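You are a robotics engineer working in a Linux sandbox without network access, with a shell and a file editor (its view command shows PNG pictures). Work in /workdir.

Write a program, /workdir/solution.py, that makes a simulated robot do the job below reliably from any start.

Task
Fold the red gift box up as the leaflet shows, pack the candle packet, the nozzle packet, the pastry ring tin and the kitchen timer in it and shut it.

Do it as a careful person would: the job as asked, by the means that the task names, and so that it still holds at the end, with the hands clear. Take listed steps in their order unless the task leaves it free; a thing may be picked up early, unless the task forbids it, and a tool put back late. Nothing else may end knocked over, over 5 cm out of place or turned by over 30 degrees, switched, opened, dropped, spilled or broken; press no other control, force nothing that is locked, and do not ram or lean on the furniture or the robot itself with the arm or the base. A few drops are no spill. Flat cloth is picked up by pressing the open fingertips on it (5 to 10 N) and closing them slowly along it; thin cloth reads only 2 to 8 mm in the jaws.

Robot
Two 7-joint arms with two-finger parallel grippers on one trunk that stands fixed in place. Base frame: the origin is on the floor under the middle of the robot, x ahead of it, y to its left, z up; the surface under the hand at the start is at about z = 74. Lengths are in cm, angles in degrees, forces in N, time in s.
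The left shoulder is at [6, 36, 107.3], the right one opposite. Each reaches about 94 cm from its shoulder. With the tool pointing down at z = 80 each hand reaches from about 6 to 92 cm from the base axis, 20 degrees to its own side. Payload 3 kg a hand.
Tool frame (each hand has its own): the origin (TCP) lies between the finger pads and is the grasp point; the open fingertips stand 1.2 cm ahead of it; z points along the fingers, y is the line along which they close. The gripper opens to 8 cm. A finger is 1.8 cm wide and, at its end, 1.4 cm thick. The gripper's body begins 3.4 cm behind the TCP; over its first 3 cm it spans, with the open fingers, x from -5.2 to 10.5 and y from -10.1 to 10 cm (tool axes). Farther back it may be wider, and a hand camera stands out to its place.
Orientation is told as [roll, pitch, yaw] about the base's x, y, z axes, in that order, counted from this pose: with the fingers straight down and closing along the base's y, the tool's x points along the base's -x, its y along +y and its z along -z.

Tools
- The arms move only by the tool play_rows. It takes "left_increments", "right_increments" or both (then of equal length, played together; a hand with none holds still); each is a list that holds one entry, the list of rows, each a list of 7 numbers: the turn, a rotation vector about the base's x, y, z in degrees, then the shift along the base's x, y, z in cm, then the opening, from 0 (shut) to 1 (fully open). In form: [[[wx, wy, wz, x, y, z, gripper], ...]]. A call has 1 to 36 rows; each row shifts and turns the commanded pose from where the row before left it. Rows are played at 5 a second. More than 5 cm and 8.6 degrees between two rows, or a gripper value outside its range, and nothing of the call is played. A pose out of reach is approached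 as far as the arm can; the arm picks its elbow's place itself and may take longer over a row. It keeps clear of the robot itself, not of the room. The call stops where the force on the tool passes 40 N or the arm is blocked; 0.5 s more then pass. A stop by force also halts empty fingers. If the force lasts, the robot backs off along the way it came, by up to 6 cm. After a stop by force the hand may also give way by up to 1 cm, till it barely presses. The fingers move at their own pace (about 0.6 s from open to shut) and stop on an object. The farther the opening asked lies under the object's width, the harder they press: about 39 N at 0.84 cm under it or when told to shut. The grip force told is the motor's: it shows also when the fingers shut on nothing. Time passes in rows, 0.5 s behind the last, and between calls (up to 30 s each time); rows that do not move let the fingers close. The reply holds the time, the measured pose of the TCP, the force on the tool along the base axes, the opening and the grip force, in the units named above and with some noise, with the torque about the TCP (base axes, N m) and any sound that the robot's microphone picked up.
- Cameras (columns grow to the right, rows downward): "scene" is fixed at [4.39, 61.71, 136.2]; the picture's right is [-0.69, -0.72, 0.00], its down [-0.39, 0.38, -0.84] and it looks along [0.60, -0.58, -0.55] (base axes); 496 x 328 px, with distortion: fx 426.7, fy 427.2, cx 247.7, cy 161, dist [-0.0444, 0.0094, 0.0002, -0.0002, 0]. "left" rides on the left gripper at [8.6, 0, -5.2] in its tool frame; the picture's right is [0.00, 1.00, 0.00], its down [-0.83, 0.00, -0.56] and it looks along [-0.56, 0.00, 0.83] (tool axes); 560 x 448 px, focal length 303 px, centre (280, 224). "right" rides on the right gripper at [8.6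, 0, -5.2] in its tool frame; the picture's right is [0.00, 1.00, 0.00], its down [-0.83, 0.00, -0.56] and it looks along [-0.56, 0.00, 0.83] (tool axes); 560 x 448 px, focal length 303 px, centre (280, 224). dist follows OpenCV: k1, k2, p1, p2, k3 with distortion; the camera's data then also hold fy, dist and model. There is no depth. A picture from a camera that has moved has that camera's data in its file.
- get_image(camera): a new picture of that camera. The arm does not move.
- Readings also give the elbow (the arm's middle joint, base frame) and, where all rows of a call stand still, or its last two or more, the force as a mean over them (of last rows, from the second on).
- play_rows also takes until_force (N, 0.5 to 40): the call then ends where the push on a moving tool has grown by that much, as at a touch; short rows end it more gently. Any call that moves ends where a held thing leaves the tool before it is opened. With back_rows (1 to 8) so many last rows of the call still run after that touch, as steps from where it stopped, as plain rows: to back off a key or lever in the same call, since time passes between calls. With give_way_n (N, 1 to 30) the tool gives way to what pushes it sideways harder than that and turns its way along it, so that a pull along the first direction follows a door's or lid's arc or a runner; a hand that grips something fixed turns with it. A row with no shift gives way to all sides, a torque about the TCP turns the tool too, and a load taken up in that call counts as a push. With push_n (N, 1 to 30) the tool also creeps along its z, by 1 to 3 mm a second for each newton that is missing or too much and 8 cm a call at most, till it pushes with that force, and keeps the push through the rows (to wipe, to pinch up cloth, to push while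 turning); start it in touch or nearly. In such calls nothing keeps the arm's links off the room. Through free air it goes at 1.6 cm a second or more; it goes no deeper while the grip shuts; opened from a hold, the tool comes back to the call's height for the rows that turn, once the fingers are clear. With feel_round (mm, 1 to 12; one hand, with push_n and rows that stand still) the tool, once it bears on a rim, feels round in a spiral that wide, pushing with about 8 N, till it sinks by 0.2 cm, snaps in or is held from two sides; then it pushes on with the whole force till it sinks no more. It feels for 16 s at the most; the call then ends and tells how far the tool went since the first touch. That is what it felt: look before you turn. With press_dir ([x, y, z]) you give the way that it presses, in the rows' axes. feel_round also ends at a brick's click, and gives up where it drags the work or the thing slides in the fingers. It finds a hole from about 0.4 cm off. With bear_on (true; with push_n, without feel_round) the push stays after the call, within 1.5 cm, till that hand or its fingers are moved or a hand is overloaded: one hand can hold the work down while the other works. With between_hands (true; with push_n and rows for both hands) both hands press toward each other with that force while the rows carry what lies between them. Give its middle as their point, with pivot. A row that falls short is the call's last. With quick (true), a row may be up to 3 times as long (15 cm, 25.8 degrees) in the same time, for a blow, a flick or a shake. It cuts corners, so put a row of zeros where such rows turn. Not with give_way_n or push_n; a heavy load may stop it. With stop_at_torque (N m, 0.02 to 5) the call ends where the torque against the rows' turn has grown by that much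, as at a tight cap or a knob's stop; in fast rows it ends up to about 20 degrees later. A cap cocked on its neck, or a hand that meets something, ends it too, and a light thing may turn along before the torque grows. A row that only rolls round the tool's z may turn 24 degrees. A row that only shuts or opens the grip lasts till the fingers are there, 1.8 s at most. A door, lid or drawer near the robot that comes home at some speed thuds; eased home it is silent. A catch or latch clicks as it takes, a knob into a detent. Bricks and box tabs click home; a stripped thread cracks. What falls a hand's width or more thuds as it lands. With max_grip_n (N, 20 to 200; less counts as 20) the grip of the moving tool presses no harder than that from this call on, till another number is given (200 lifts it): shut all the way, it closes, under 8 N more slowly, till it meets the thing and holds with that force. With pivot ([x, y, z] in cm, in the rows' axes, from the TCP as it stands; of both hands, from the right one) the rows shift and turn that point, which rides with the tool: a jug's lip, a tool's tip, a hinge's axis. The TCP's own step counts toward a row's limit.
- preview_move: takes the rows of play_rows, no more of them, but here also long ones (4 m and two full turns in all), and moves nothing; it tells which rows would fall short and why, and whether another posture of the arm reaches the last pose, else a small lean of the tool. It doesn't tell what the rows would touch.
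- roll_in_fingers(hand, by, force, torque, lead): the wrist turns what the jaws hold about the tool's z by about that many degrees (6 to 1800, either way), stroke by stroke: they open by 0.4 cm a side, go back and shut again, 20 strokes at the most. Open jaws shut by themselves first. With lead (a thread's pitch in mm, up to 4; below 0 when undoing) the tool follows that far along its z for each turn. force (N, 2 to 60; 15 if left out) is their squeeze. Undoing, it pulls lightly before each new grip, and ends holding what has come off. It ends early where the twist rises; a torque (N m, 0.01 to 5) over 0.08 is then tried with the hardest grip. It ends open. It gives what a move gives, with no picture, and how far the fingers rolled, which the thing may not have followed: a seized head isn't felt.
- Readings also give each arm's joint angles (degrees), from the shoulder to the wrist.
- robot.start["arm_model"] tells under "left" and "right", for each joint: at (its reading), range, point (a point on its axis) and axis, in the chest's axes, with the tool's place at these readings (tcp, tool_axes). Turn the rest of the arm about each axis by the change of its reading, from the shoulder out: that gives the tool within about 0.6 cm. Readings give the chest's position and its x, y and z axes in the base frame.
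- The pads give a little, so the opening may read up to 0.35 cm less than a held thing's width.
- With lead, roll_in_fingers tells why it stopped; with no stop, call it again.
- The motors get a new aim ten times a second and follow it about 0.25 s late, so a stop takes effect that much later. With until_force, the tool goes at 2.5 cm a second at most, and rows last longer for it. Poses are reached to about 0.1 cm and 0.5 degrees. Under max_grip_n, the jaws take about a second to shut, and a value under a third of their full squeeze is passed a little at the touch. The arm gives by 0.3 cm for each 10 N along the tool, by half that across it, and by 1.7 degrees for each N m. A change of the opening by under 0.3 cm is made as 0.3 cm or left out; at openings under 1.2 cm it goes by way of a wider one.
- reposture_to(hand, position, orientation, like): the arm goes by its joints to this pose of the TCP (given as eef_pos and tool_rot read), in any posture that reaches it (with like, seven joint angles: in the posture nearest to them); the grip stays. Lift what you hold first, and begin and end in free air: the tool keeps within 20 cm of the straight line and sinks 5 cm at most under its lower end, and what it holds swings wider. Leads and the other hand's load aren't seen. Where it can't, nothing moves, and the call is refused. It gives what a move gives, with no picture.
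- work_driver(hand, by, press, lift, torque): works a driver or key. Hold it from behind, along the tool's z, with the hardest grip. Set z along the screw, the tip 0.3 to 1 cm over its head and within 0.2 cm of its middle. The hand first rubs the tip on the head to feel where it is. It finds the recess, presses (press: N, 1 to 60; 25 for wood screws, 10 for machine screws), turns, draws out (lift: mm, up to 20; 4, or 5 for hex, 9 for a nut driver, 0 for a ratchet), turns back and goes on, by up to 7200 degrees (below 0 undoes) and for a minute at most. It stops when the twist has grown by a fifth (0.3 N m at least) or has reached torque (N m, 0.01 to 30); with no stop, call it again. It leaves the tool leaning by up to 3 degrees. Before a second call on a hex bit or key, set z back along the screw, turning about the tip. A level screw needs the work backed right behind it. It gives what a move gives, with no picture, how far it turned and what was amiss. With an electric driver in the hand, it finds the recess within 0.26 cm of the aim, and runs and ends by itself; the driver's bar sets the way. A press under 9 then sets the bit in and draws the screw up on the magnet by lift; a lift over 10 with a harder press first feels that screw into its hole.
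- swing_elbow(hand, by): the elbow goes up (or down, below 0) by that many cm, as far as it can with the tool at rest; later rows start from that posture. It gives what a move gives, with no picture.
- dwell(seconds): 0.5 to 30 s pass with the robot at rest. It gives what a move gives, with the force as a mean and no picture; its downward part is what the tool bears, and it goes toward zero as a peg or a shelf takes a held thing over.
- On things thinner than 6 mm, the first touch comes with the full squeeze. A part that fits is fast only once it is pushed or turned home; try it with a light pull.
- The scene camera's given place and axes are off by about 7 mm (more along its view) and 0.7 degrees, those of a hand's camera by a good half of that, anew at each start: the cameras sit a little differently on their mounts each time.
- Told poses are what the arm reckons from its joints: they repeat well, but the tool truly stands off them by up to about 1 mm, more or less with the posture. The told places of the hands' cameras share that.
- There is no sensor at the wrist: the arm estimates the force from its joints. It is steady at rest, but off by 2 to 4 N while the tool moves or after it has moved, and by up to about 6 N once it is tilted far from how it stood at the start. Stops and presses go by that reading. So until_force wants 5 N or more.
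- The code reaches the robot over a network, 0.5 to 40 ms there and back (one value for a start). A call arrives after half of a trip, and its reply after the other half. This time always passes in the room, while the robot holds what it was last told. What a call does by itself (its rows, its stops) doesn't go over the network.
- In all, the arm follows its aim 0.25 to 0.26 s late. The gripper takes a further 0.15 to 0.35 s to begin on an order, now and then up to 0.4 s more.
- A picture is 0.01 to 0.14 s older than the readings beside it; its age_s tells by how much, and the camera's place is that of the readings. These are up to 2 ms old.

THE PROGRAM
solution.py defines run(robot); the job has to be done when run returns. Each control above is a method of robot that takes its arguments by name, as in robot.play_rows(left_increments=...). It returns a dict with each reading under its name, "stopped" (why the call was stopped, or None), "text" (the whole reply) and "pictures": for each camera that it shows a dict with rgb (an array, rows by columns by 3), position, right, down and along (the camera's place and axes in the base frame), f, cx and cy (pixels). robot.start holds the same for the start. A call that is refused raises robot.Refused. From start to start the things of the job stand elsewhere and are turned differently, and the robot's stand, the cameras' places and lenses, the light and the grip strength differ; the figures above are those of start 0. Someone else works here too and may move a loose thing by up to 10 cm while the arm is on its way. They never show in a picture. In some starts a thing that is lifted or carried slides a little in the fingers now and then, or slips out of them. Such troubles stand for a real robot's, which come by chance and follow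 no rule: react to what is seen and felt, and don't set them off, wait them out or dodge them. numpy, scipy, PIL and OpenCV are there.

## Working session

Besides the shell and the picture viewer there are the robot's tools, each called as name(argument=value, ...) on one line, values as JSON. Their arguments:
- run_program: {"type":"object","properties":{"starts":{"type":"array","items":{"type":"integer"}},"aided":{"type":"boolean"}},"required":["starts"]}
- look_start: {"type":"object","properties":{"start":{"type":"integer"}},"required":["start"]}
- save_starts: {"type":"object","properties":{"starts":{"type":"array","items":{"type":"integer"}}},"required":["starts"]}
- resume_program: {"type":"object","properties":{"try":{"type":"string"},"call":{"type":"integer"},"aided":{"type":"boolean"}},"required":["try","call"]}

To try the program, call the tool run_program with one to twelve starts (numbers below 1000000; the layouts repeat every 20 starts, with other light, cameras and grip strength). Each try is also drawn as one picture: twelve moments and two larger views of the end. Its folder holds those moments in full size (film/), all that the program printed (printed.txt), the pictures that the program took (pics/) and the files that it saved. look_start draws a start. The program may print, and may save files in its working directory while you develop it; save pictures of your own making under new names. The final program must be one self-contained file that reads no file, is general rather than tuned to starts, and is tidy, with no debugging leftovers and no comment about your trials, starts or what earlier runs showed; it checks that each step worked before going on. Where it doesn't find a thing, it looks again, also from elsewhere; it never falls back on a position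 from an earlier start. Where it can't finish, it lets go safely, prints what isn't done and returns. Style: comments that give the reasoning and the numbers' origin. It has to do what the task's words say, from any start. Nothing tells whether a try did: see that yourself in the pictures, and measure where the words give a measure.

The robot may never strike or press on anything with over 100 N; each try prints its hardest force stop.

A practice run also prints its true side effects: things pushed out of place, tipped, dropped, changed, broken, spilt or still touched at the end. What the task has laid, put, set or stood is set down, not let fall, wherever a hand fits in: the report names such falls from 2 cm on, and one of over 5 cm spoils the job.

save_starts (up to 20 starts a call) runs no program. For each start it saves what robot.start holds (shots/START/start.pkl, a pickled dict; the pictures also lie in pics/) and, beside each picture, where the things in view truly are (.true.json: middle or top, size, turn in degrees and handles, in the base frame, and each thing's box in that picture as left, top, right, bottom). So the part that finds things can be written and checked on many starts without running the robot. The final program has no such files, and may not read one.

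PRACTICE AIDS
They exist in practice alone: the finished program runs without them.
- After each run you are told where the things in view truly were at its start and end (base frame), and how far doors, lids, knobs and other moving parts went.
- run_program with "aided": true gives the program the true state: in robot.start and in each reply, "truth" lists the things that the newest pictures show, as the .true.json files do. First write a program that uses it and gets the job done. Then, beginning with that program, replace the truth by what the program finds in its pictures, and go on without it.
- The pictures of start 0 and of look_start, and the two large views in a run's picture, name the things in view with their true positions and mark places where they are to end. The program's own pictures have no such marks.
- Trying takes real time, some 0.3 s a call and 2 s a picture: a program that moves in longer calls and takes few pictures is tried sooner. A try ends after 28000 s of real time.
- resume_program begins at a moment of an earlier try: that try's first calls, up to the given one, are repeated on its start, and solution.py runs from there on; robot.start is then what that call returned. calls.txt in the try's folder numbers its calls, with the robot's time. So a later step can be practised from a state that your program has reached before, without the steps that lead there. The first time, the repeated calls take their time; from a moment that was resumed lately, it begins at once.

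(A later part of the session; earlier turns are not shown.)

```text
truly, at the start (base frame, cm): red gift box middle [53.0, -16.0, 74.1], turned -165.0 degrees; candle packet middle [72.7, 13.4, 75.4], turned 179.0 degrees; red gift box inside top [53.0, -16.2, 74.3], turned -165.0 degrees; nozzle packet middle [59.0, 20.9, 75.4], turned -176.0 degrees; pastry ring tin middle [72.5, 21.2, 75.4], turned 91.0 degrees; kitchen timer middle [59.2, 13.1, 75.4], turned 91.0 degrees; white goods tray middle [65.6, 17.0, 74.6], turned 91.0 degrees; red gift box inner wall middle [48.8, -0.4, 74.1], turned to 0.0 degrees (shut 90.0, open 0.0); red gift box front wall middle [50.2, -5.7, 74.1], turned to -0.0 degrees (shut 90.0, open 0.0); red gift box wall top middle [49.5, -3.1, 74.1], turned to -0.0 degrees (shut 90.0, open 0.0); red gift box left side middle [62.7, -13.4, 74.1], turned to -0.0 degrees (shut 90.0, open 0.0); red gift box right side middle [43.2, -18.7, 74.1], turned to -0.0 degrees (shut 90.0, open 0.0); red gift box left front ear middle [59.9, -3.0, 74.1], turned to -0.0 degrees (shut 90.0, open 0.0); red gift box back wall middle [55.8, -26.3, 74.1], turned to -0.0 degrees (shut 90.0, open 0.0); red gift box right front ear middle [40.4, -8.3, 74.1], turned to -0.0 degrees (shut 90.0, open 0.0); red gift box left back ear middle [65.5, -23.6, 74.1], turned to 0.0 degrees (shut 90.0, open 0.0)
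truly, at the end (base frame, cm): red gift box wall top middle [60.1, -14.2, 79.1], turned to 84.3 degrees (shut 90.0, open 0.0); red gift box front wall middle [60.2, -13.9, 76.6], turned to 89.4 degrees (shut 90.0, open 0.0); red gift box inner wall middle [60.0, -14.6, 76.7], turned to 94.9 degrees (shut 90.0, open 0.0); red gift box lid flap middle [59.9, -15.0, 76.7], turned to 86.0 degrees (shut 90.0, open 0.0); red gift box lid middle [57.9, -22.5, 78.9], turned to 93.7 degrees (shut 90.0, open 0.0); red gift box right back ear middle [51.3, -28.1, 76.6], turned to 89.4 degrees (shut 90.0, open 0.0); red gift box right lid wing middle [51.1, -20.3, 77.0], turned to 91.4 degrees (shut 90.0, open 0.0); red gift box right side middle [50.7, -19.8, 76.6], turned to 90.2 degrees (shut 90.0, open 0.0); red gift box left lid wing middle [64.9, -24.1, 77.0], turned to 91.6 degrees (shut 90.0, open 0.0); red gift box left side middle [65.5, -23.8, 76.6], turned to 89.4 degrees (shut 90.0, open 0.0); red gift box back wall middle [55.9, -29.8, 76.6], turned to 87.5 degrees (shut 90.0, open 0.0); red gift box leaflet middle [87.3, -21.3, 87.3], turned -82.0 degrees; white goods tray middle [65.7, 16.8, 74.6], turned 92.0 degrees
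truly, parts that move: red gift box inner wall turns from 90 (shut) to 0 (open) degrees: 0 at the start, -1.5 to 108.7 on the way, 94.9 at the end; red gift box front wall turns from 90 (shut) to 0 (open) degrees: -0 at the start, -0 to 90.7 on the way, 89.4 at the end; red gift box wall top turns from 90 (shut) to 0 (open) degrees: -0 at the start, -0.2 to 97.6 on the way, 84.3 at the end; red gift box left side turns from 90 (shut) to 0 (open) degrees: -0 at the start, -0 to 148.9 on the way, 89.4 at the end; red gift box right side turns from 90 (shut) to 0 (open) degrees: -0 at the start, -0 to 147 on the way, 90.2 at the end; red gift box left front ear turns from 90 (shut) to 0 (open) degrees: -0 at the start, -29 to 136.9 on the way, 89.6 at the end; red gift box back wall turns from 90 (shut) to 0 (open) degrees: -0 at the start, -0.1 to 90.5 on the way, 87.5 at the end; red gift box right front ear turns from 90 (shut) to 0 (open) degrees: -0 at the start, -9.2 to 137.1 on the way, 89.6 at the end
packing the kitchen timer: stopped in row 16 (left hand): the held thing left the tool; the commanded pose is now the measured one
== #703 END keep 0.55 clicks 2

start 66: the program ran to its end; ended at 1441 s after 869 calls; force stops 0; side effects: none; picture: runs/080_start66/film.png
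truly, at the start (base frame, cm): red gift box middle [57.9, -25.4, 74.1], turned 156.0 degrees; candle packet middle [77.2, 4.0, 75.4], turned 170.0 degrees; red gift box inside top [57.8, -25.6, 74.3], turned 156.0 degrees; nozzle packet middle [64.9, 13.5, 75.4], turned 175.0 degrees; pastry ring tin middle [78.3, 11.8, 75.4], turned 82.0 degrees; kitchen timer middle [63.9, 5.8, 75.4], turned 82.0 degrees; red gift box left side middle [67.1, -29.6, 74.1], turned to -0.0 degrees (shut 90.0, open 0.0); red gift box left front ear middle [71.5, -19.8, 74.1], turned to -0.0 degrees (shut 90.0, open 0.0); red gift box front wall middle [62.2, -15.7, 74.1], turned to -0.0 degrees (shut 90.0, open 0.0); red gift box wall top middle [63.4, -13.2, 74.1], turned to -0.0 degrees (shut 90.0, open 0.0); red gift box left back ear middle [62.8, -39.2, 74.1], turned to 0.0 degrees (shut 90.0, open 0.0); red gift box inner wall middle [64.5, -10.7, 74.1], turned to -0.0 degrees (shut 90.0, open 0.0); red gift box back wall middle [53.5, -35.1, 74.1], turned to -0.0 degrees (shut 90.0, open 0.0); red gift box right side middle [48.7, -21.3, 74.1], turned to -0.0 degrees (shut 90.0, open 0.0); red gift box right front ear middle [53.1, -11.5, 74.1], turned to -0.0 degrees (shut 90.0, open 0.0); red gift box right back ear middle [44.4, -31.0, 74.1], turned to 0.0 degrees (shut 90.0, open 0.0)
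truly, at the end (base frame, cm): red gift box wall top middle [53.9, -21.9, 79.1], turned to 85.6 degrees (shut 90.0, open 0.0); red gift box front wall middle [53.9, -21.6, 76.6], turned to 89.4 degrees (shut 90.0, open 0.0); red gift box inner wall middle [53.9, -22.3, 76.7], turned to 93.5 degrees (shut 90.0, open 0.0); red gift box lid flap middle [53.9, -22.7, 76.6], turned to 85.4 degrees (shut 90.0, open 0.0); red gift box lid middle [53.9, -30.5, 78.8], turned to 94.3 degrees (shut 90.0, open 0.0); red gift box right back ear middle [49.0, -37.6, 76.6], turned to 89.4 degrees (shut 90.0, open 0.0); red gift box right lid wing middle [46.7, -30.2, 76.9], turned to 90.4 degrees (shut 90.0, open 0.0); red gift box right side middle [46.2, -29.7, 76.6], turned to 90.1 degrees (shut 90.0, open 0.0); red gift box back wall middle [53.8, -38.0, 76.6], turned to 87.5 degrees (shut 90.0, open 0.0); red gift box left side middle [61.6, -29.8, 76.6], turned to 89.5 degrees (shut 90.0, open 0.0); white goods tray middle [70.8, 8.7, 74.6], turned 82.0 degrees
truly, parts that move: red gift box left side turns from 90 (shut) to 0 (open) degrees: -0 at the start, -0 to 149.9 on the way, 89.5 at the end; red gift box left front ear turns from 90 (shut) to 0 (open) degrees: -0 at the start, -32.9 to 134.6 on the way, 89.6 at the end; red gift box front wall turns from 90 (shut) to 0 (open) degrees: -0 at the start, -0 to 90.6 on the way, 89.4 at the end; red gift box wall top turns from 90 (shut) to 0 (open) degrees: -0 at the start, -0.1 to 97 on the way, 85.6 at the end; red gift box left back ear turns from 90 (shut) to 0 (open) degrees: 0 at the start, -33.4 to 145.1 on the way, 89.4 at the end; red gift box inner wall turns from 90 (shut) to 0 (open) degrees: -0 at the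 start, -1.4 to 105 on the way, 93.5 at the end; red gift box back wall turns from 90 (shut) to 0 (open) degrees: -0 at the start, -0.1 to 90.5 on the way, 87.5 at the end; red gift box right side turns from 90 (shut) to 0 (open) degrees: -0 at the start, -0 to 147.5 on the way, 90.1 at the end
packing the pastry ring tin: the pastry ring tin has been moved
packing the pastry ring tin: the pastry ring tin has come down on something
packing the pastry ring tin: the pastry ring tin has come down on something
packing the pastry ring tin: the left jaws read 0.0 cm
== #869 END keep 0.55 clicks 2

start 67: the program ran to its end; ended at 1228 s after 691 calls; force stops 0; side effects: none; picture: runs/080_start67/film.png
truly, at the start (base frame, cm): red gift box middle [51.3, -19.2, 74.1], turned 151.0 degrees; candle packet middle [45.0, 22.4, 75.4], turned 62.0 degrees; red gift box inside top [51.2, -19.4, 74.3], turned 151.0 degrees; nozzle packet middle [57.9, 31.2, 75.4], turned 67.0 degrees; pastry ring tin middle [52.1, 19.0, 75.4], turned -26.0 degrees; kitchen timer middle [50.9, 34.5, 75.4], turned -26.0 degrees; red gift box front wall middle [56.4, -9.9, 74.1], turned to -0.0 degrees (shut 90.0, open 0.0); red gift box wall top middle [57.7, -7.5, 74.1], turned to -0.0 degrees (shut 90.0, open 0.0); red gift box inner wall middle [59.1, -5.0, 74.1], turned to 0.0 degrees (shut 90.0, open 0.0); red gift box right front ear middle [47.6, -4.9, 74.1], turned to -0.0 degrees (shut 90.0, open 0.0); red gift box left front ear middle [65.3, -14.7, 74.1], turned to -0.0 degrees (shut 90.0, open 0.0); white goods tray middle [51.5, 27.0, 74.6], turned -26.0 degrees; red gift box right side middle [42.4, -14.3, 74.1], turned to -0.0 degrees (shut 90.0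, open 0.0); red gift box left side middle [60.1, -24.1, 74.1], turned to -0.0 degrees (shut 90.0, open 0.0); red gift box leaflet middle [79.6, -17.5, 87.3], turned -79.0 degrees; blue t-shirt middle [76.5, 44.9, 76.8], its own corners (two of the hem, then the upper outer ends) [[70.2, 46.7, 74.2], [73.1, 38.0, 74.2], [76.1, 35.3, 74.1], [72.1, 53.2, 74.1]], the middle of its top edge [86.5, 42.8, 74.2], 20% lying open
truly, at the end (base frame, cm): red gift box wall top middle [50.3, -10.2, 79.1], turned to 86.1 degrees (shut 90.0, open 0.0); red gift box front wall middle [50.3, -9.8, 76.6], turned to 89.4 degrees (shut 90.0, open 0.0); red gift box inner wall middle [50.3, -10.5, 76.7], turned to 93.1 degrees (shut 90.0, open 0.0); red gift box lid flap middle [50.3, -11.0, 76.8], turned to 86.2 degrees (shut 90.0, open 0.0); red gift box lid middle [50.1, -18.7, 78.9], turned to 93.5 degrees (shut 90.0, open 0.0); red gift box left back ear middle [54.8, -26.0, 76.6], turned to 89.4 degrees (shut 90.0, open 0.0); red gift box leaflet middle [79.6, -17.5, 87.3], turned -79.0 degrees; red gift box left lid wing middle [57.1, -18.6, 77.0], turned to 94.5 degrees (shut 90.0, open 0.0); red gift box left side middle [57.8, -18.2, 76.6], turned to 89.6 degrees (shut 90.0, open 0.0); red gift box right side middle [42.4, -17.8, 76.6], turned to 90.0 degrees (shut 90.0, open 0.0); red gift box back wall middle [49.9, -26.3, 76.6], turned to 87.5 degrees (shut 90.0, open 0.0); white goods tray middle [51.5, 27.0, 74.6], turned -26.0 degrees
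truly, parts that move: red gift box front wall turns from 90 (shut) to 0 (open) degrees: -0 at the start, -0 to 90.7 on the way, 89.4 at the end; red gift box wall top turns from 90 (shut) to 0 (open) degrees: -0 at the start, -0.1 to 98.3 on the way, 86.1 at the end; red gift box inner wall turns from 90 (shut) to 0 (open) degrees: 0 at the start, -1.5 to 107.4 on the way, 93.1 at the end; red gift box right front ear turns from 90 (shut) to 0 (open) degrees: -0 at the start, -29.4 to 140.5 on the way, 89.6 at the end; red gift box left front ear turns from 90 (shut) to 0 (open) degrees: -0 at the start, -9.4 to 138.6 on the way, 89.6 at the end; red gift box right side turns from 90 (shut) to 0 (open) degrees: -0 at the start, -0 to 148.9 on the way, 90 at the end; red gift box left side turns from 90 (shut) to 0 (open) degrees: -0 at the start, -0 to 147.4 on the way, 89.6 at the end; red gift box back wall turns from 90 (shut) to 0 (open) degrees: -0 at the start, -0.2 to 90.5 on the way, 87.5 at the end
== #691 END keep 0.55 clicks 2

start 68: the program ran to its end; ended at 1422 s after 779 calls; force stops 0; side effects: none; picture: runs/080_start68/film.png
truly, at the start (base frame, cm): red gift box middle [50.4, -20.4, 74.1], turned -152.0 degrees; candle packet middle [40.9, 17.0, 75.4], turned -2.0 degrees; red gift box inside top [50.5, -20.6, 74.3], turned -152.0 degrees; nozzle packet middle [54.4, 9.3, 75.4], turned 3.0 degrees; pastry ring tin middle [40.9, 9.2, 75.4], turned -90.0 degrees; kitchen timer middle [54.4, 17.1, 75.4], turned -90.0 degrees; red gift box left side middle [59.3, -15.6, 74.1], turned to -0.0 degrees (shut 90.0, open 0.0); red gift box front wall middle [45.3, -11.1, 74.1], turned to -0.0 degrees (shut 90.0,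 open 0.0); red gift box back wall middle [55.4, -29.8, 74.1], turned to -0.0 degrees (shut 90.0, open 0.0); red gift box left front ear middle [54.2, -6.2, 74.1], turned to -0.0 degrees (shut 90.0, open 0.0); red gift box left back ear middle [64.3, -25.0, 74.1], turned to 0.0 degrees (shut 90.0, open 0.0); red gift box wall top middle [44.0, -8.6, 74.1], turned to -0.0 degrees (shut 90.0, open 0.0); red gift box right side middle [41.5, -25.2, 74.1], turned to -0.0 degrees (shut 90.0, open 0.0); red gift box leaflet middle [79.4, -13.8, 87.3], turned -83.0 degrees; red gift box inner wall middle [42.7, -6.2, 74.1], turned to 0.0 degrees (shut 90.0, open 0.0); red gift box right front ear middle [36.4, -15.8, 74.1], turned to -0.0 degrees (shut 90.0, open 0.0)
truly, at the end (base frame, cm): red gift box wall top middle [53.0, -18.1, 79.1], turned to 86.7 degrees (shut 90.0, open 0.0); red gift box front wall middle [53.1, -17.8, 76.6], turned to 89.4 degrees (shut 90.0, open 0.0); red gift box inner wall middle [52.9, -18.5, 76.7], turned to 92.4 degrees (shut 90.0, open 0.0); red gift box lid flap middle [52.8, -18.9, 76.6], turned to 85.7 degrees (shut 90.0, open 0.0); red gift box lid middle [50.8, -26.4, 78.8], turned to 94.0 degrees (shut 90.0, open 0.0); red gift box left back ear middle [53.7, -34.6, 76.6], turned to 89.4 degrees (shut 90.0, open 0.0); red gift box left lid wing middle [57.6, -27.9, 77.0], turned to 95.5 degrees (shut 90.0, open 0.0); red gift box left side middle [58.4, -27.7, 76.6], turned to 89.8 degrees (shut 90.0, open 0.0); red gift box right lid wing middle [44.1, -24.3, 77.0], turned to 95.3 degrees (shut 90.0, open 0.0); red gift box back wall middle [48.9, -33.7, 76.6], turned to 87.5 degrees (shut 90.0, open 0.0); red gift box right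 side middle [43.6, -23.8, 76.6], turned to 90.1 degrees (shut 90.0, open 0.0); red gift box leaflet middle [79.4, -13.8, 87.3], turned -83.0 degrees; white goods tray middle [47.9, 13.3, 74.6], turned -90.0 degrees
truly, parts that move: red gift box left side turns from 90 (shut) to 0 (open) degrees: -0 at the start, -0 to 150.8 on the way, 89.8 at the end; red gift box front wall turns from 90 (shut) to 0 (open) degrees: -0 at the start, -0.2 to 90.7 on the way, 89.4 at the end; red gift box back wall turns from 90 (shut) to 0 (open) degrees: -0 at the start, -0.1 to 90.5 on the way, 87.5 at the end; red gift box left front ear turns from 90 (shut) to 0 (open) degrees: -0 at the start, -36.1 to 138.6 on the way, 89.6 at the end; red gift box left back ear turns from 90 (shut) to 0 (open) degrees: 0 at the start, -36.5 to 148.5 on the way, 89.4 at the end; red gift box wall top turns from 90 (shut) to 0 (open) degrees: -0 at the start, -0 to 98 on the way, 86.7 at the end; red gift box right side turns from 90 (shut) to 0 (open) degrees: -0 at the start, -0 to 153.3 on the way, 90.1 at the end; red gift box inner wall turns from 90 (shut) to 0 (open) degrees: 0 at the start, -1.3 to 107.8 on the way, 92.4 at the end
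packing the pastry ring tin: stopped in row 13 (left hand): the held thing left the tool; the commanded pose is now the measured one
packing the pastry ring tin: the left jaws read 0.0 cm
== #779 END keep 0.54 clicks 2

start 70: the program ran to its end; ended at 1341 s after 734 calls; force stops 0; side effects: none; picture: runs/080_start70/film.png
truly, at the start (base frame, cm): red gift box middle [58.5, -26.3, 74.1], turned -170.0 degrees; candle packet middle [52.3, 11.2, 75.4], turned 10.0 degrees; red gift box inside top [58.5, -26.4, 74.3], turned -170.0 degrees; nozzle packet middle [67.2, 6.5, 75.4], turned 15.0 degrees; pastry ring tin middle [54.0, 3.6, 75.4], turned -78.0 degrees; kitchen timer middle [65.5, 14.1, 75.4], turned -78.0 degrees; red gift box right side middle [48.5, -28.0, 74.1], turned to -0.0 degrees (shut 90.0, open 0.0); white goods tray middle [60.0, 9.0, 74.6], turned -78.0 degrees; red gift box right back ear middle [50.4, -38.4, 74.1], turned to 0.0 degrees (shut 90.0, open 0.0); red gift box back wall middle [60.3, -36.7, 74.1], turned to -0.0 degrees (shut 90.0, open 0.0); red gift box right front ear middle [46.7, -17.4, 74.1], turned to -0.0 degrees (shut 90.0, open 0.0); red gift box front wall middle [56.7, -15.8, 74.1], turned to -0.0 degrees (shut 90.0, open 0.0); red gift box wall top middle [56.2, -13.1, 74.1], turned to -0.0 degrees (shut 90.0, open 0.0); red gift box left side middle [68.5, -24.5, 74.1], turned to -0.0 degrees (shut 90.0, open 0.0); red gift box right lid wing middle [53.2, -48.6, 74.1], turned to 0.0 degrees (shut 90.0, open 0.0); red gift box left back ear middle [70.3, -34.9, 74.1], turned to 0.0 degrees (shut 90.0, open 0.0)
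truly, at the end (base frame, cm): red gift box wall top middle [66.1, -18.3, 79.1], turned to 86.5 degrees (shut 90.0, open 0.0); red gift box front wall middle [66.1, -18.0, 76.6], turned to 89.4 degrees (shut 90.0, open 0.0); red gift box inner wall middle [66.0, -18.7, 76.7], turned to 92.7 degrees (shut 90.0, open 0.0); red gift box lid flap middle [65.8, -19.1, 76.6], turned to 85.6 degrees (shut 90.0, open 0.0); red gift box lid middle [63.8, -26.6, 78.8], turned to 94.1 degrees (shut 90.0, open 0.0); red gift box right back ear middle [57.2, -32.2, 76.6], turned to 89.4 degrees (shut 90.0, open 0.0); red gift box right lid wing middle [57.0, -24.4, 76.9], turned to 91.7 degrees (shut 90.0, open 0.0); red gift box leaflet middle [89.9, -14.3, 87.3], turned -99.0 degrees; red gift box right side middle [56.6, -23.9, 76.6], turned to 90.0 degrees (shut 90.0, open 0.0); red gift box left lid wing middle [70.8, -28.2, 76.9], turned to 91.2 degrees (shut 90.0, open 0.0); red gift box back wall middle [61.8, -33.9, 76.6], turned to 87.5 degrees (shut 90.0, open 0.0); red gift box left side middle [71.4, -27.9, 76.6], turned to 89.5 degrees (shut 90.0, open 0.0); white goods tray middle [60.0, 9.0, 74.6], turned -78.0 degrees
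truly, parts that move: red gift box right side turns from 90 (shut) to 0 (open) degrees: -0 at the start, -0 to 149 on the way, 90 at the end; red gift box right back ear turns from 90 (shut) to 0 (open) degrees: 0 at the start, -30.3 to 148.7 on the way, 89.4 at the end; red gift box back wall turns from 90 (shut) to 0 (open) degrees: -0 at the start, -0 to 90.5 on the way, 87.5 at the end; red gift box right front ear turns from 90 (shut) to 0 (open) degrees: -0 at the start, -29.7 to 139 on the way, 89.6 at the end; red gift box front wall turns from 90 (shut) to 0 (open) degrees: -0 at the start, -0 to 90.9 on the way, 89.4 at the end; red gift box wall top turns from 90 (shut) to 0 (open) degrees: -0 at the start, -0.1 to 98.2 on the way, 86.5 at the end; red gift box left side turns from 90 (shut) to 0 (open) degrees: -0 at the start, -0 to 149.5 on the way, 89.5 at the end; red gift box right lid wing turns from 90 (shut) to 0 (open) degrees: 0 at the start, -0.5 to 157.7 on the way, 91.7 at the end
== #734 END keep 0.56 clicks 2

start 71: the program ran to its end; ended at 1396 s after 777 calls; force stops 0; side effects: none; picture: runs/080_start71/film.png
truly, at the start (base frame, cm): red gift box middle [55.1, -35.5, 74.1], turned -169.0 degrees; candle packet middle [45.0, -3.0, 75.4], turned 68.0 degrees; red gift box inside top [55.2, -35.7, 74.3], turned -169.0 degrees; nozzle packet middle [56.9, 7.0, 75.4], turned 73.0 degrees; pastry ring tin middle [52.3, -5.7, 75.4], turned -20.0 degrees; kitchen timer middle [49.6, 9.7, 75.4], turned -20.0 degrees; red gift box right side middle [45.2, -37.3, 74.1], turned to -0.0 degrees (shut 90.0, open 0.0); red gift box right front ear middle [43.2, -26.8, 74.1], turned to -0.0 degrees (shut 90.0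, open 0.0); red gift box right back ear middle [47.1, -47.7, 74.1], turned to 0.0 degrees (shut 90.0, open 0.0); white goods tray middle [50.9, 2.2, 74.6], turned -20.0 degrees; red gift box front wall middle [53.2, -25.0, 74.1], turned to -0.0 degrees (shut 90.0, open 0.0); red gift box wall top middle [52.7, -22.3, 74.1], turned to -0.0 degrees (shut 90.0, open 0.0); red gift box back wall middle [57.1, -45.9, 74.1], turned to -0.0 degrees (shut 90.0, open 0.0); red gift box inner wall middle [52.2, -19.6, 74.1], turned to 0.0 degrees (shut 90.0, open 0.0); red gift box left side middle [65.1, -33.6, 74.1], turned to -0.0 degrees (shut 90.0, open 0.0); red gift box right lid wing middle [50.0, -57.8, 74.1], turned to 0.0 degrees (shut 90.0, open 0.0)
truly, at the end (base frame, cm): red gift box inside top [55.9, -33.9, 74.3], turned 165.0 degrees; red gift box wall top middle [58.0, -26.2, 79.1], turned to 84.8 degrees (shut 90.0, open 0.0); red gift box front wall middle [58.0, -25.9, 76.6], turned to 89.4 degrees (shut 90.0, open 0.0); red gift box inner wall middle [57.9, -26.6, 76.7], turned to 94.3 degrees (shut 90.0, open 0.0); red gift box lid flap middle [57.7, -27.0, 76.6], turned to 85.7 degrees (shut 90.0, open 0.0); red gift box lid middle [55.7, -34.5, 78.8], turned to 94.0 degrees (shut 90.0, open 0.0); red gift box right back ear middle [49.2, -40.1, 76.6], turned to 89.4 degrees (shut 90.0, open 0.0); red gift box right lid wing middle [48.9, -32.4, 76.9], turned to 92.7 degrees (shut 90.0, open 0.0); red gift box right side middle [48.5, -31.8, 76.6], turned to 90.0 degrees (shut 90.0, open 0.0); red gift box left lid wing middle [62.7, -36.0, 76.9], turned to 93.6 degrees (shut 90.0, open 0.0); red gift box leaflet middle [82.3, -19.5, 87.3], turned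 -84.0 degrees; red gift box back wall middle [53.8, -41.8, 76.6], turned to 87.5 degrees (shut 90.0, open 0.0); red gift box left side middle [63.3, -35.8, 76.6], turned to 89.5 degrees (shut 90.0, open 0.0); white goods tray middle [51.0, 2.2, 74.6], turned -20.0 degrees
truly, parts that move: red gift box right side turns from 90 (shut) to 0 (open) degrees: -0 at the start, -0 to 148.8 on the way, 90 at the end; red gift box right front ear turns from 90 (shut) to 0 (open) degrees: -0 at the start, -28.7 to 137.6 on the way, 89.6 at the end; red gift box right back ear turns from 90 (shut) to 0 (open) degrees: 0 at the start, -29.2 to 143.9 on the way, 89.4 at the end; red gift box front wall turns from 90 (shut) to 0 (open) degrees: -0 at the start, -0 to 90.8 on the way, 89.4 at the end; red gift box wall top turns from 90 (shut) to 0 (open) degrees: -0 at the start, -0.1 to 97.6 on the way, 84.8 at the end; red gift box back wall turns from 90 (shut) to 0 (open) degrees: -0 at the start, -0.2 to 90.5 on the way, 87.5 at the end; red gift box inner wall turns from 90 (shut) to 0 (open) degrees: 0 at the start, -1.4 to 108.9 on the way, 94.3 at the end; red gift box left side turns from 90 (shut) to 0 (open) degrees: -0 at the start, -0 to 150.7 on the way, 89.5 at the end
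== #777 END keep 0.56 clicks 2

start 72: the program ran to its end; ended at 1363 s after 760 calls; force stops 0; side effects: none; picture: runs/080_start72/film.png
truly, at the start (base frame, cm): red gift box middle [58.6, -24.3, 74.1], turned 144.0 degrees; candle packet middle [63.6, 2.7, 75.4], turned 159.0 degrees; red gift box inside top [58.5, -24.4, 74.3], turned 144.0 degrees; nozzle packet middle [53.3, 14.5, 75.4], turned 164.0 degrees; pastry ring tin middle [66.1, 10.1, 75.4], turned 71.0 degrees; kitchen timer middle [50.8, 7.1, 75.4], turned 71.0 degrees; white goods tray middle [58.2, 8.6, 74.6], turned 71.0 degrees; red gift box right back ear middle [44.2, -26.8, 74.1], turned to 0.0 degrees (shut 90.0, open 0.0); red gift box back wall middle [52.4, -32.9, 74.1], turned to -0.0 degrees (shut 90.0, open 0.0); red gift box right side middle [50.5, -18.3, 74.1], turned to -0.0 degrees (shut 90.0, open 0.0); red gift box right lid wing middle [38.9, -35.9, 74.1], turned to 0.0 degrees (shut 90.0, open 0.0); red gift box lid middle [46.4, -41.0, 74.1], turned to -0.0 degrees (shut 90.0, open 0.0); red gift box left back ear middle [60.5, -38.8, 74.1], turned to 0.0 degrees (shut 90.0, open 0.0); red gift box left side middle [66.8, -30.3, 74.1], turned to -0.0 degrees (shut 90.0, open 0.0); red gift box left lid wing middle [53.5, -46.6, 74.1], turned to 0.0 degrees (shut 90.0, open 0.0); blue t-shirt middle [81.5, 34.9, 76.8], its own corners (two of the hem, then the upper outer ends) [[75.2, 36.7, 74.2], [78.1, 28.0, 74.2], [81.1, 25.3, 74.1], [77.1, 43.2, 74.1]], the middle of its top edge [91.5, 32.8, 74.2], 20% lying open
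truly, at the end (base frame, cm): red gift box wall top middle [57.2, -22.3, 79.1], turned to 84.4 degrees (shut 90.0, open 0.0); red gift box front wall middle [57.2, -22.0, 76.6], turned to 89.4 degrees (shut 90.0, open 0.0); red gift box lid flap middle [56.9, -23.1, 76.9], turned to 86.5 degrees (shut 90.0, open 0.0); red gift box inner wall middle [57.1, -22.7, 76.7], turned to 94.7 degrees (shut 90.0, open 0.0); red gift box lid middle [54.9, -30.6, 79.0], turned to 93.2 degrees (shut 90.0, open 0.0); red gift box left back ear middle [57.8, -38.7, 76.6], turned to 89.4 degrees (shut 90.0, open 0.0); red gift box left lid wing middle [61.9, -32.1, 77.1], turned to 92.3 degrees (shut 90.0, open 0.0); red gift box left side middle [62.5, -31.9, 76.6], turned to 89.3 degrees (shut 90.0, open 0.0); red gift box right lid wing middle [48.1, -28.4, 77.1], turned to 92.2 degrees (shut 90.0, open 0.0); red gift box back wall middle [53.0, -37.9, 76.6], turned to 87.5 degrees (shut 90.0, open 0.0); red gift box right side middle [47.7, -27.9, 76.6], turned to 89.9 degrees (shut 90.0, open 0.0); red gift box leaflet middle [88.8, -19.9, 87.3], turned -90.0 degrees; white goods tray middle [58.2, 8.7, 74.6], turned 71.0 degrees
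truly, parts that move: red gift box right back ear turns from 90 (shut) to 0 (open) degrees: 0 at the start, -25.7 to 146.9 on the way, 89.4 at the end; red gift box back wall turns from 90 (shut) to 0 (open) degrees: -0 at the start, -0.1 to 90.5 on the way, 87.5 at the end; red gift box right side turns from 90 (shut) to 0 (open) degrees: -0 at the start, -0 to 147.2 on the way, 89.9 at the end; red gift box right lid wing turns from 90 (shut) to 0 (open) degrees: 0 at the start, -0.5 to 158.8 on the way, 92.2 at the end; red gift box lid turns from 90 (shut) to 0 (open) degrees: -0 at the start, -2.4 to 93.2 on the way, 93.2 at the end; red gift box left back ear turns from 90 (shut) to 0 (open) degrees: 0 at the start, -25.9 to 144.7 on the way, 89.4 at the end; red gift box left side turns from 90 (shut) to 0 (open) degrees: -0 at the start, -0 to 147.4 on the way, 89.3 at the end; red gift box left lid wing turns from 90 (shut) to 0 (open) degrees: 0 at the start, 0 to 159.2 on the way, 92.3 at the end
packing the nozzle packet: the left jaws read 0.0 cm
== #760 END keep 0.55 clicks 2

start 75: the program ran to its end; ended at 1227 s after 685 calls; force stops 0; side effects: none; picture: runs/080_start75/film.png
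truly, at the start (base frame, cm): red gift box middle [52.4, -11.0, 74.1], turned -179.0 degrees; candle packet middle [58.5, 37.6, 75.4], turned -113.0 degrees; red gift box inside top [52.4, -11.2, 74.3], turned -179.0 degrees; nozzle packet middle [46.5, 27.7, 75.4], turned -108.0 degrees; pastry ring tin middle [51.2, 40.3, 75.4], turned 159.0 degrees; kitchen timer middle [53.8, 25.0, 75.4], turned 159.0 degrees; white goods tray middle [52.5, 32.4, 74.6], turned 159.0 degrees; red gift box front wall middle [52.2, -0.4, 74.1], turned to -0.0 degrees (shut 90.0, open 0.0); red gift box right front ear middle [42.1, -0.5, 74.1], turned to -0.0 degrees (shut 90.0, open 0.0); red gift box right side middle [42.3, -11.3, 74.1], turned to -0.0 degrees (shut 90.0, open 0.0); red gift box wall top middle [52.1, 2.4, 74.1], turned to -0.0 degrees (shut 90.0, open 0.0); red gift box inner wall middle [52.1, 5.1, 74.1], turned to 0.0 degrees (shut 90.0, open 0.0); red gift box left front ear middle [62.3, -0.1, 74.1], turned to -0.0 degrees (shut 90.0, open 0.0); red gift box left side middle [62.6, -10.8, 74.1], turned to -0.0 degrees (shut 90.0, open 0.0); red gift box back wall middle [52.7, -21.7, 74.1], turned to -0.0 degrees (shut 90.0, open 0.0); red gift box right back ear middle [42.6, -21.8, 74.1], turned to 0.0 degrees (shut 90.0, open 0.0)
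truly, at the end (base frame, cm): red gift box wall top middle [50.4, -10.6, 79.1], turned to 84.2 degrees (shut 90.0, open 0.0); red gift box front wall middle [50.4, -10.3, 76.6], turned to 89.4 degrees (shut 90.0, open 0.0); red gift box inner wall middle [50.4, -11.0, 76.7], turned to 95.0 degrees (shut 90.0, open 0.0); red gift box lid flap middle [50.4, -11.4, 76.7], turned to 86.1 degrees (shut 90.0, open 0.0); red gift box right back ear middle [45.3, -26.2, 76.6], turned to 89.4 degrees (shut 90.0, open 0.0); red gift box lid middle [50.3, -19.2, 78.9], turned to 93.6 degrees (shut 90.0, open 0.0); red gift box back wall middle [50.2, -26.7, 76.6], turned to 87.5 degrees (shut 90.0, open 0.0); red gift box right lid wing middle [43.1, -18.8, 77.0], turned to 92.3 degrees (shut 90.0, open 0.0); red gift box right side middle [42.6, -18.4, 76.6], turned to 90.0 degrees (shut 90.0, open 0.0); red gift box left lid wing middle [57.4, -19.0, 77.0], turned to 92.2 degrees (shut 90.0, open 0.0); red gift box left side middle [57.9, -18.5, 76.6], turned to 89.4 degrees (shut 90.0, open 0.0); red gift box leaflet middle [77.7, -0.9, 87.3], turned -89.0 degrees
truly, parts that move: red gift box front wall turns from 90 (shut) to 0 (open) degrees: -0 at the start, -0 to 91 on the way, 89.4 at the end; red gift box right front ear turns from 90 (shut) to 0 (open) degrees: -0 at the start, -10.5 to 138.2 on the way, 89.6 at the end; red gift box right side turns from 90 (shut) to 0 (open) degrees: -0 at the start, -0 to 147.9 on the way, 90 at the end; red gift box wall top turns from 90 (shut) to 0 (open) degrees: -0 at the start, -0 to 97.7 on the way, 84.2 at the end; red gift box inner wall turns from 90 (shut) to 0 (open) degrees: 0 at the start, -1.4 to 104.6 on the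 way, 95 at the end; red gift box left front ear turns from 90 (shut) to 0 (open) degrees: -0 at the start, -7.9 to 137.4 on the way, 89.6 at the end; red gift box left side turns from 90 (shut) to 0 (open) degrees: -0 at the start, -0 to 146.4 on the way, 89.4 at the end; red gift box back wall turns from 90 (shut) to 0 (open) degrees: -0 at the start, -0 to 90.5 on the way, 87.5 at the end
== #685 END keep 0.55 clicks 2

start 77: the program ran to its end; ended at 1429 s after 814 calls; force stops 0; side effects: none; picture: runs/080_start77/film.png
truly, at the start (base frame, cm): red gift box middle [52.0, -30.2, 74.1], turned 166.0 degrees; candle packet middle [50.9, 6.9, 75.4], turned -2.0 degrees; red gift box inside top [52.0, -30.4, 74.3], turned 166.0 degrees; nozzle packet middle [64.4, -0.9, 75.4], turned 3.0 degrees; pastry ring tin middle [50.9, -0.9, 75.4], turned -90.0 degrees; kitchen timer middle [64.4, 6.9, 75.4], turned -90.0 degrees; red gift box back wall middle [49.4, -40.5, 74.1], turned to -0.0 degrees (shut 90.0, open 0.0); red gift box left back ear middle [59.1, -43.0, 74.1], turned to 0.0 degrees (shut 90.0, open 0.0); red gift box left side middle [61.8, -32.7, 74.1], turned to -0.0 degrees (shut 90.0, open 0.0); red gift box lid middle [46.8, -50.3, 74.1], turned to -0.0 degrees (shut 90.0, open 0.0); red gift box left lid wing middle [55.6, -52.9, 74.1], turned to 0.0 degrees (shut 90.0, open 0.0); red gift box right back ear middle [39.6, -37.9, 74.1], turned to 0.0 degrees (shut 90.0, open 0.0); white goods tray middle [57.9, 3.1, 74.6], turned -90.0 degrees; red gift box right side middle [42.2, -27.7, 74.1], turned to -0.0 degrees (shut 90.0, open 0.0); red gift box right lid wing middle [38.0, -48.3, 74.1], turned to 0.0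 degrees (shut 90.0, open 0.0); red gift box front wall middle [54.7, -19.9, 74.1], turned to -0.0 degrees (shut 90.0, open 0.0)
truly, at the end (base frame, cm): red gift box wall top middle [57.3, -26.2, 79.1], turned to 86.4 degrees (shut 90.0, open 0.0); red gift box front wall middle [57.4, -25.9, 76.6], turned to 89.4 degrees (shut 90.0, open 0.0); red gift box inner wall middle [57.2, -26.6, 76.7], turned to 92.7 degrees (shut 90.0, open 0.0); red gift box lid flap middle [57.1, -27.0, 76.7], turned to 85.9 degrees (shut 90.0, open 0.0); red gift box lid middle [55.0, -34.5, 78.9], turned to 93.8 degrees (shut 90.0, open 0.0); red gift box left back ear middle [57.8, -42.7, 76.6], turned to 89.4 degrees (shut 90.0, open 0.0); red gift box left lid wing middle [62.0, -36.1, 77.0], turned to 91.1 degrees (shut 90.0, open 0.0); red gift box leaflet middle [82.5, -35.9, 87.3], turned -89.0 degrees; red gift box left side middle [62.6, -35.9, 76.6], turned to 89.5 degrees (shut 90.0, open 0.0); red gift box back wall middle [53.0, -41.8, 76.6], turned to 87.5 degrees (shut 90.0, open 0.0); red gift box right side middle [47.8, -31.8, 76.6], turned to 90.0 degrees (shut 90.0, open 0.0); white goods tray middle [57.9, 3.1, 74.6], turned -90.0 degrees
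truly, parts that move: red gift box back wall turns from 90 (shut) to 0 (open) degrees: -0 at the start, -0.3 to 90.5 on the way, 87.5 at the end; red gift box left back ear turns from 90 (shut) to 0 (open) degrees: 0 at the start, -26.5 to 143.6 on the way, 89.4 at the end; red gift box left side turns from 90 (shut) to 0 (open) degrees: -0 at the start, -0 to 147.6 on the way, 89.5 at the end; red gift box lid turns from 90 (shut) to 0 (open) degrees: -0 at the start, -1.7 to 93.8 on the way, 93.8 at the end; red gift box left lid wing turns from 90 (shut) to 0 (open) degrees: 0 at the start, 0 to 157 on the way, 91.1 at the end; red gift box right back ear turns from 90 (shut) to 0 (open) degrees: 0 at the start, -27.8 to 144.8 on the way, 89.4 at the end; red gift box right side turns from 90 (shut) to 0 (open) degrees: -0 at the start, -0 to 148.4 on the way, 90 at the end; red gift box right lid wing turns from 90 (shut) to 0 (open) degrees: 0 at the start, -1.7 to 157.5 on the way, 91.5 at the end
packing the pastry ring tin: the left jaws read 0.0 cm
== #814 END keep 0.56 clicks 2
```

```bash
cd /workdir && cat src/z_dev.py | sed -n 1,143p | cut -c1-170 | head -90; for s in 66; do grep -n "" runs/080_start$s/log.txt | grep -v "    #" | sed -n '/pack the goods/,$p' | cut -c1-220 | head -70; done
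```

```text
# ===== development only =====
import pickle, time, sys, os
np.set_printoptions(precision=2, suppress=True, linewidth=220)
NAMES = {'front': 'front wall', 'top': 'wall top', 'inner': 'inner wall', 'back': 'back wall', 'lid': 'lid', 'flap': 'lid flap',
         'near side': 'right side', 'far side': 'left side', 'near front ear': 'right front ear', 'far front ear': 'left front ear',
         'near back ear': 'right back ear', 'far back ear': 'left back ear', 'near wing': 'right lid wing', 'far wing': 'left lid wing'}
SHORT = {k: ''.join(w[0] for w in k.split()).upper() if ' ' in k else k[:2] for k in NAMES}
TRACE = [()]
_print, QUIET = print, [True]
def print(*a):
    s = ' '.join(map(str, a)); open('log.txt', 'a').write(s + '\n')
    if not QUIET[0] or any(w in s for w in ('FAILED', 'END', 'broken off', 'packing the', 'DRIFT', 'leant')): _print(s[:150])
class Spy:
    def __init__(s, robot, n=0):
        s.r, s.n, s.T, s.start, s.Refused, s.pics, s.clock = robot, n, {}, robot.start, robot.Refused, [], 0; s.note(robot.start)
    def note(s, o):
        t = o.get('truth')
        if t:
            for x in (t.get('things', t) if isinstance(t, dict) else t): s.T[x['name'].replace('red gift box ', '')] = dict(x, n=s.n)
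    def __getattr__(s, name):
        def call(**kw):
            o = getattr(s.r, name)(**kw); s.n += 1; s.note(o); s.clock = o.get('clock', s.clock)
            extra = [l for l in o['text'].split('\n') if l and not l.startswith(('left_', 'right_', 'clock', 'chest', 'left joints', 'right joints')) and 'as much as' not
            L = s.T.get('leaflet')
            if L and s.__dict__.get('L', L['centre']) != L['centre']: print('   #%d LEAFLET' % s.n, s.L, L['centre'])
            if L: s.L = L['centre']
            if TRACE[0] and name in ('play_rows', 'dwell'):
                g = lambda k: '%s=%.0f' % (SHORT[k], s.T[NAMES[k]]['now']) if s.T[NAMES[k]]['n'] == s.n else ''
                b = s.true_box(); Rb, tb = box_frame(b)
                def hs(h):
                    p, R, _ = measured(o, h); t = Rb.T @ (p + R @ (0, 0, TIP) - tb)
                    return '%s(%.2f %.2f %.2f|%.0f %.0f %.0f|%.2f %.0f)' % (h[0].upper(), *t, *(Rb.T @ o[h + '_ft_force']), o[h + '_grip_width'], o[h + '_gripper_force'])
                line = ' '.join(['    #%d' % s.n, *[g(k) for k in TRACE[0]], '[%.1f %.1f %.1f]' % (b['x'], b['y'], b['yaw']), hs('left'), hs('right')])
                if '|' in line: print(line)
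            if name == 'reposture_to':
                d = np.abs(np.array(o[kw['hand'] + '_joint angles']) - kw['like']).max()
                if d > 10: print('   #%d posture off by %.0f' % (s.n, d), np.round(kw['like']), o[kw['hand'] + '_joint angles'])
            elif name != 'get_image' and extra and not ('until_force' in kw and len(extra) == 1 and 'grown' in extra[0]) and not 'push_n' in kw: print('   #%d' % s.n, ' |
            return o
        return call
    def true_box(s):
        b = s.T.get('red gift box')
        if not b: return None
        return dict({k: s.T[v]['now'] for k, v in NAMES.items() if v in s.T}, x=b['centre'][0], y=b['centre'][1], yaw=wrap(b['yaw'] - 180))
LOG = []
_View = View.__init__
def _vinit(s, picture, mount, robot_balls=()):
    s.args = (dict(picture, rgb=cv2.imencode('.png', picture['rgb'])[1]), mount, robot_balls); _View(s, picture, mount, robot_balls)
View.__init__ = _vinit
_fit_box = fit_box
def fit_box(views, box, expected, likely=1):
    t0 = time.process_time(); new, q = _fit_box(views, box, expected, likely); T = SPY.true_box()
    LOG.append(dict(n=SPY.n, views=[v.args for v in views], box=dict(box), expected=dict(expected), truth=T, fit=dict(new), q=q))
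    who = sys._getframe(2).f_code.co_name
    s = '  #%d %s q%.2f' % (SPY.n, who, q)
    if T:
        s += ' err %s' % vec(*[new[k] - T[k] for k in POSE])
        s += ' ' + ' '.join('%s=%.1f/%.1f' % (SHORT[k], new[k], T[k]) for k in NAMES if k in T and (k in expected or abs(new[k] - T[k]) > 3))
    else:
        s += ' %s ' % vec(*[new[k] for k in POSE]) + ' '.join('%s=%.1f' % (SHORT[k], new[k]) for k in expected)
    if who != 'perform' and not (sys._getframe(1).f_code.co_name == 'confirm' and T and max(abs(new[k] - T[k]) for k in 'xy') < .4 and q > .4): print(s)
    return new, q
def save(job, tag):
    d = {k: v for k, v in job.__dict__.items() if k not in ('robot', 'reply', 'room', 'arms', 'aims', 'goods')}
    d['arms'] = {h: a.__dict__ for h, a in job.arms.items()}; d['aims'] = {h: tuple(p) for h, p in job.aims.items()}; d['goods'] = {k: tuple(v) for k, v in job.goods.item
    pickle.dump((d, {k: v for k, v in job.reply.items() if k != 'pictures'}, SPY.T, tag), open('state%d.pkl' % SPY.n, 'wb'))
    if job.room and not os.path.exists('room.pkl'): pickle.dump({k: (v.astype(np.float16) if isinstance(v, np.ndarray) else v) for k, v in job.room.__dict__.items()}, ope
_attempt, _perform = attempt, perform
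def attempt(job, motion, *a, **k):
    save(job, STEP[0]); return _attempt(job, motion, *a, **k)
_best = best_plan
def best_plan(job, motion, variants, places):
    p = _best(job, motion, variants, places)
    if motion not in (watch, peer, close_up, watch_from_above) and (len(places) > 1 or sys._getframe(1).f_code.co_name == 'perform'):
        print('#%d t%.0f %s' % (SPY.n, SPY.clock, motion.__name__), 'PLACE' if len(places) > 1 else '', 'score %.1f' % p.score, p.place and vec(*[p.place[k] for k in POSE
              p.variant and ' '.join('%s=%s' % (k, {a: round(float(b)) for a, b in v.items()} if k == 'peaks' else round(float(v), 2) if isinstance(v, float) else v) for 
    return p
GLOG = []
_find_good = find_good
def find_good(views, name, may_tilt=False):
    s = _find_good(views, name, may_tilt); T = SPY.T.get(name); who = sys._getframe(1).f_code.co_name
    if may_tilt or who == 'confirm_good':
        GLOG.append(dict(n=SPY.n, name=name, views=[v.args for v in views], truth=T))
        if may_tilt or s is None or s.miss > .2: print('  #%d %s %s' % (SPY.n, who[:7], name[:6]), 'NONE' if s is None else 'miss %.2f' % s.miss + (' err %s yaw %.0f tilt
    return s
_pack = pack
def pack(job, name, packed):
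    if name in SKIP: return True
139:== #483 pack the goods
140:  #491 locate pastry NONE
141:  #497 locate pastry NONE
142:  #508 locate pastry miss 0.36 err [ 0.19 -0.21  0.  ] yaw -0 tilt 0/0 at [24.12 30.02  1.4 ]
143:  #514 locate kitche miss 0.03 err [-0.08  0.11  0.  ] yaw 0 tilt 0/0 at [ 9.51 24.18  1.4 ]
144:#514 t908 carry  score 4.0 [ 54.  -18.2  -0.6] name=kitchen timer camera=-1 (5.55, np.True_)
145:  #535 locate kitche miss 0.03 err [-0.04  0.13  0.  ] yaw 0 tilt 0/0 at [ 3.62 -0.77  1.4 ]
146:  #535 pack q0.92 err [ 0.02  0.1  -0.38] to=89.5/85.5 in=89.5/93.7
147:#535 t943 push_back  score 4.0 [ 54.1 -18.1  -0.4] name=kitchen timer end=-4.47 camera=-1 
148:  #548 locate kitche miss 0.02 err [0.   0.12 0.  ] yaw -0 tilt 0/0 at [ 3.61 -4.36  1.4 ]
149:  #548 pack q0.90 err [ 0.1  -0.   -0.29] to=89.5/85.5 in=89.5/93.7
150:  #554 locate candle miss 0.06 err [0.03 0.14 0.  ] yaw 1 tilt 0/0 at [22.92 21.86  1.4 ]
151:#554 t971 carry  score 4.0 [ 54.2 -17.6  -0.3] name=candle packet camera=-1 (4.2, np.True_)
152:  #575 locate candle miss 0.10 err [0.03 0.07 0.1 ] yaw 1 tilt 0/0 at [-2.97 -1.24  1.4 ]
153:  #575 pack q0.77 err [-0.06 -0.02 -0.13] to=89.5/85.5 in=89.5/93.7
154:#575 t1005 push_back  score 4.0 [ 54.1 -17.6  -0.1] name=candle packet end=-5.15 camera=-1 
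155:  #589 locate candle miss 0.09 err [0.03 0.12 0.1 ] yaw 0 tilt 0/0 at [-3.09 -5.16  1.4 ]
156:  #589 pack q0.82 err [ 0.03 -0.03  0.34] to=89.5/85.5 in=89.5/93.7
157:  #597 locate nozzle miss 0.09 err [-0.08 -0.04  0.  ] yaw 0 tilt 0/0 at [10.44 31.01  1.4 ]
158:#597 t1039 carry  score 4.0 [ 54.  -17.3  -0.7] name=nozzle packet camera=-1 (4.4, np.True_)
159:  #617 locate nozzle miss 0.25 err [-0.2   0.23  0.89] yaw 2 tilt 0/0 at [3.04 2.79 2.19]
160:  #617 pack q0.92 err [-0.03  0.09 -0.53] to=89.5/85.5 in=89.5/93.7
161:  #623 locate pastry miss 0.11 err [-0.05 -0.16  0.6 ] yaw -0 tilt 153/0 at [23.91 28.97  2.  ]
162:#623 t1078 carry  score 4.0 [ 54.1 -17.1  -0.5] name=pastry ring tin camera=-1 (5.3, np.True_)
163:  #627 confirm pastry NONE
164:packing the pastry ring tin: the pastry ring tin has been moved
165:  #639 inspect q0.89 err [-0.08  0.03 -0.67] to=89.5/85.5 in=89.5/93.7
166:  #653 locate pastry miss 0.12 err [-0.05 -0.14  0.63] yaw -0 tilt 152/0 at [23.9  29.11  2.03]
167:#653 t1115 carry  score 4.0 [ 54.  -17.2  -0.7] name=pastry ring tin camera=-1 (5.3, np.False_)
168:  #660 confirm pastry miss 0.21 err [-0.34  0.15  0.  ] yaw -0 tilt 0/0 at [23.6  29.39  1.4 ]
169:packing the pastry ring tin: the pastry ring tin has come down on something
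170:  #678 inspect q0.92 err [-0.09  0.01 -0.64] to=89.5/85.5 in=89.5/93.7
171:  #691 locate pastry miss 0.35 err [-0.26 -0.09  1.2 ] yaw -0 tilt 0/0 at [ 5.78 22.87  2.6 ]
172:#691 t1172 carry  score 4.0 [ 54.  -17.2  -0.6] name=pastry ring tin camera=-1 (5.3, np.True_)
173:packing the pastry ring tin: the pastry ring tin has come down on something
174:  #712 inspect q0.95 err [-0.07  0.07  0.36] to=89.5/85.6 in=89.5/93.5
175:  #726 locate pastry miss 0.20 err [-1.27  0.93  2.67] yaw 0 tilt 129/0 at [ 1.62 12.49  3.67]
176:#726 t1223 carry  score 4.0 [ 51.9 -26.8  18.4] name=pastry ring tin camera=-1 (5.3, np.False_)
177:  #731 confirm pastry miss 0.40 err [-0.99  0.12  0.4 ] yaw -0 tilt 0/0 at [ 1.63 11.63  1.4 ]
178:packing the pastry ring tin: the left jaws read 0.0 cm
179:  #743 inspect q0.90 err [-0.03  0.03  0.37] to=89.5/85.6 in=89.5/93.5
180:  #755 locate pastry miss 0.41 err [-1.   -0.05  0.4 ] yaw 0 tilt 0/0 at [ 1.54 11.53  1.4 ]
181:  #762 locate pastry miss 0.34 err [0.03 0.51 0.4 ] yaw 0 tilt 0/0 at [ 2.69 11.73  1.4 ]
182:#762 t1267 carry  score 4.0 [ 52.  -26.9  18.4] name=pastry ring tin camera=-1 (5.3, np.True_)
183:  #767 confirm pastry miss 0.20 err [-0.11  0.29  0.4 ] yaw 0 tilt 0/0 at [ 2.49 11.56  1.4 ]
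184:  #785 locate pastry NONE
185:  #794 locate pastry miss 0.44 err [-0.44 -0.06  3.7 ] yaw 0 tilt 0/0 at [-3.68  1.65  5.  ]
186:  #804 locate pastry miss 0.31 err [-0.17  0.19  0.66] yaw -0 tilt 0/0 at [-3.34  1.81  1.96]
187:  #804 pack q0.85 err [0.03 0.06 0.41] to=89.5/85.6 in=89.5/93.5
188:  #818 inspect q0.92 err [-0.03 -0.01  0.35] to=89.5/85.6 in=89.5/93.5
189:== #818 shut the box
190:#818 t1339 shut_lid PLACE score 4.0 [ 54. -30.   0.] lean=10 
191:#818 t1339 slide_box  score 4.0 [ 52.  -26.9  18.3] lean=0 camera=1 hand=left 
192:  #836 inspect q0.91 err [-0.07 -0.06 -0.01] to=89.5/85.6 in=89.5/93.5
193:#836 t1375 shut_lid  score 4.0 [ 53.9 -30.   -0. ] lean=10 
215:  #869 inspect q0.83 err [-0.04  0.08 -0.26] to=89.5/85.6 in=89.5/93.5 ba=89.3/87.5 li=98.5/94.3 fl=88.0/85.4 FBE=86.3/89.4
216:== #869 END keep 0.55 clicks 2
```

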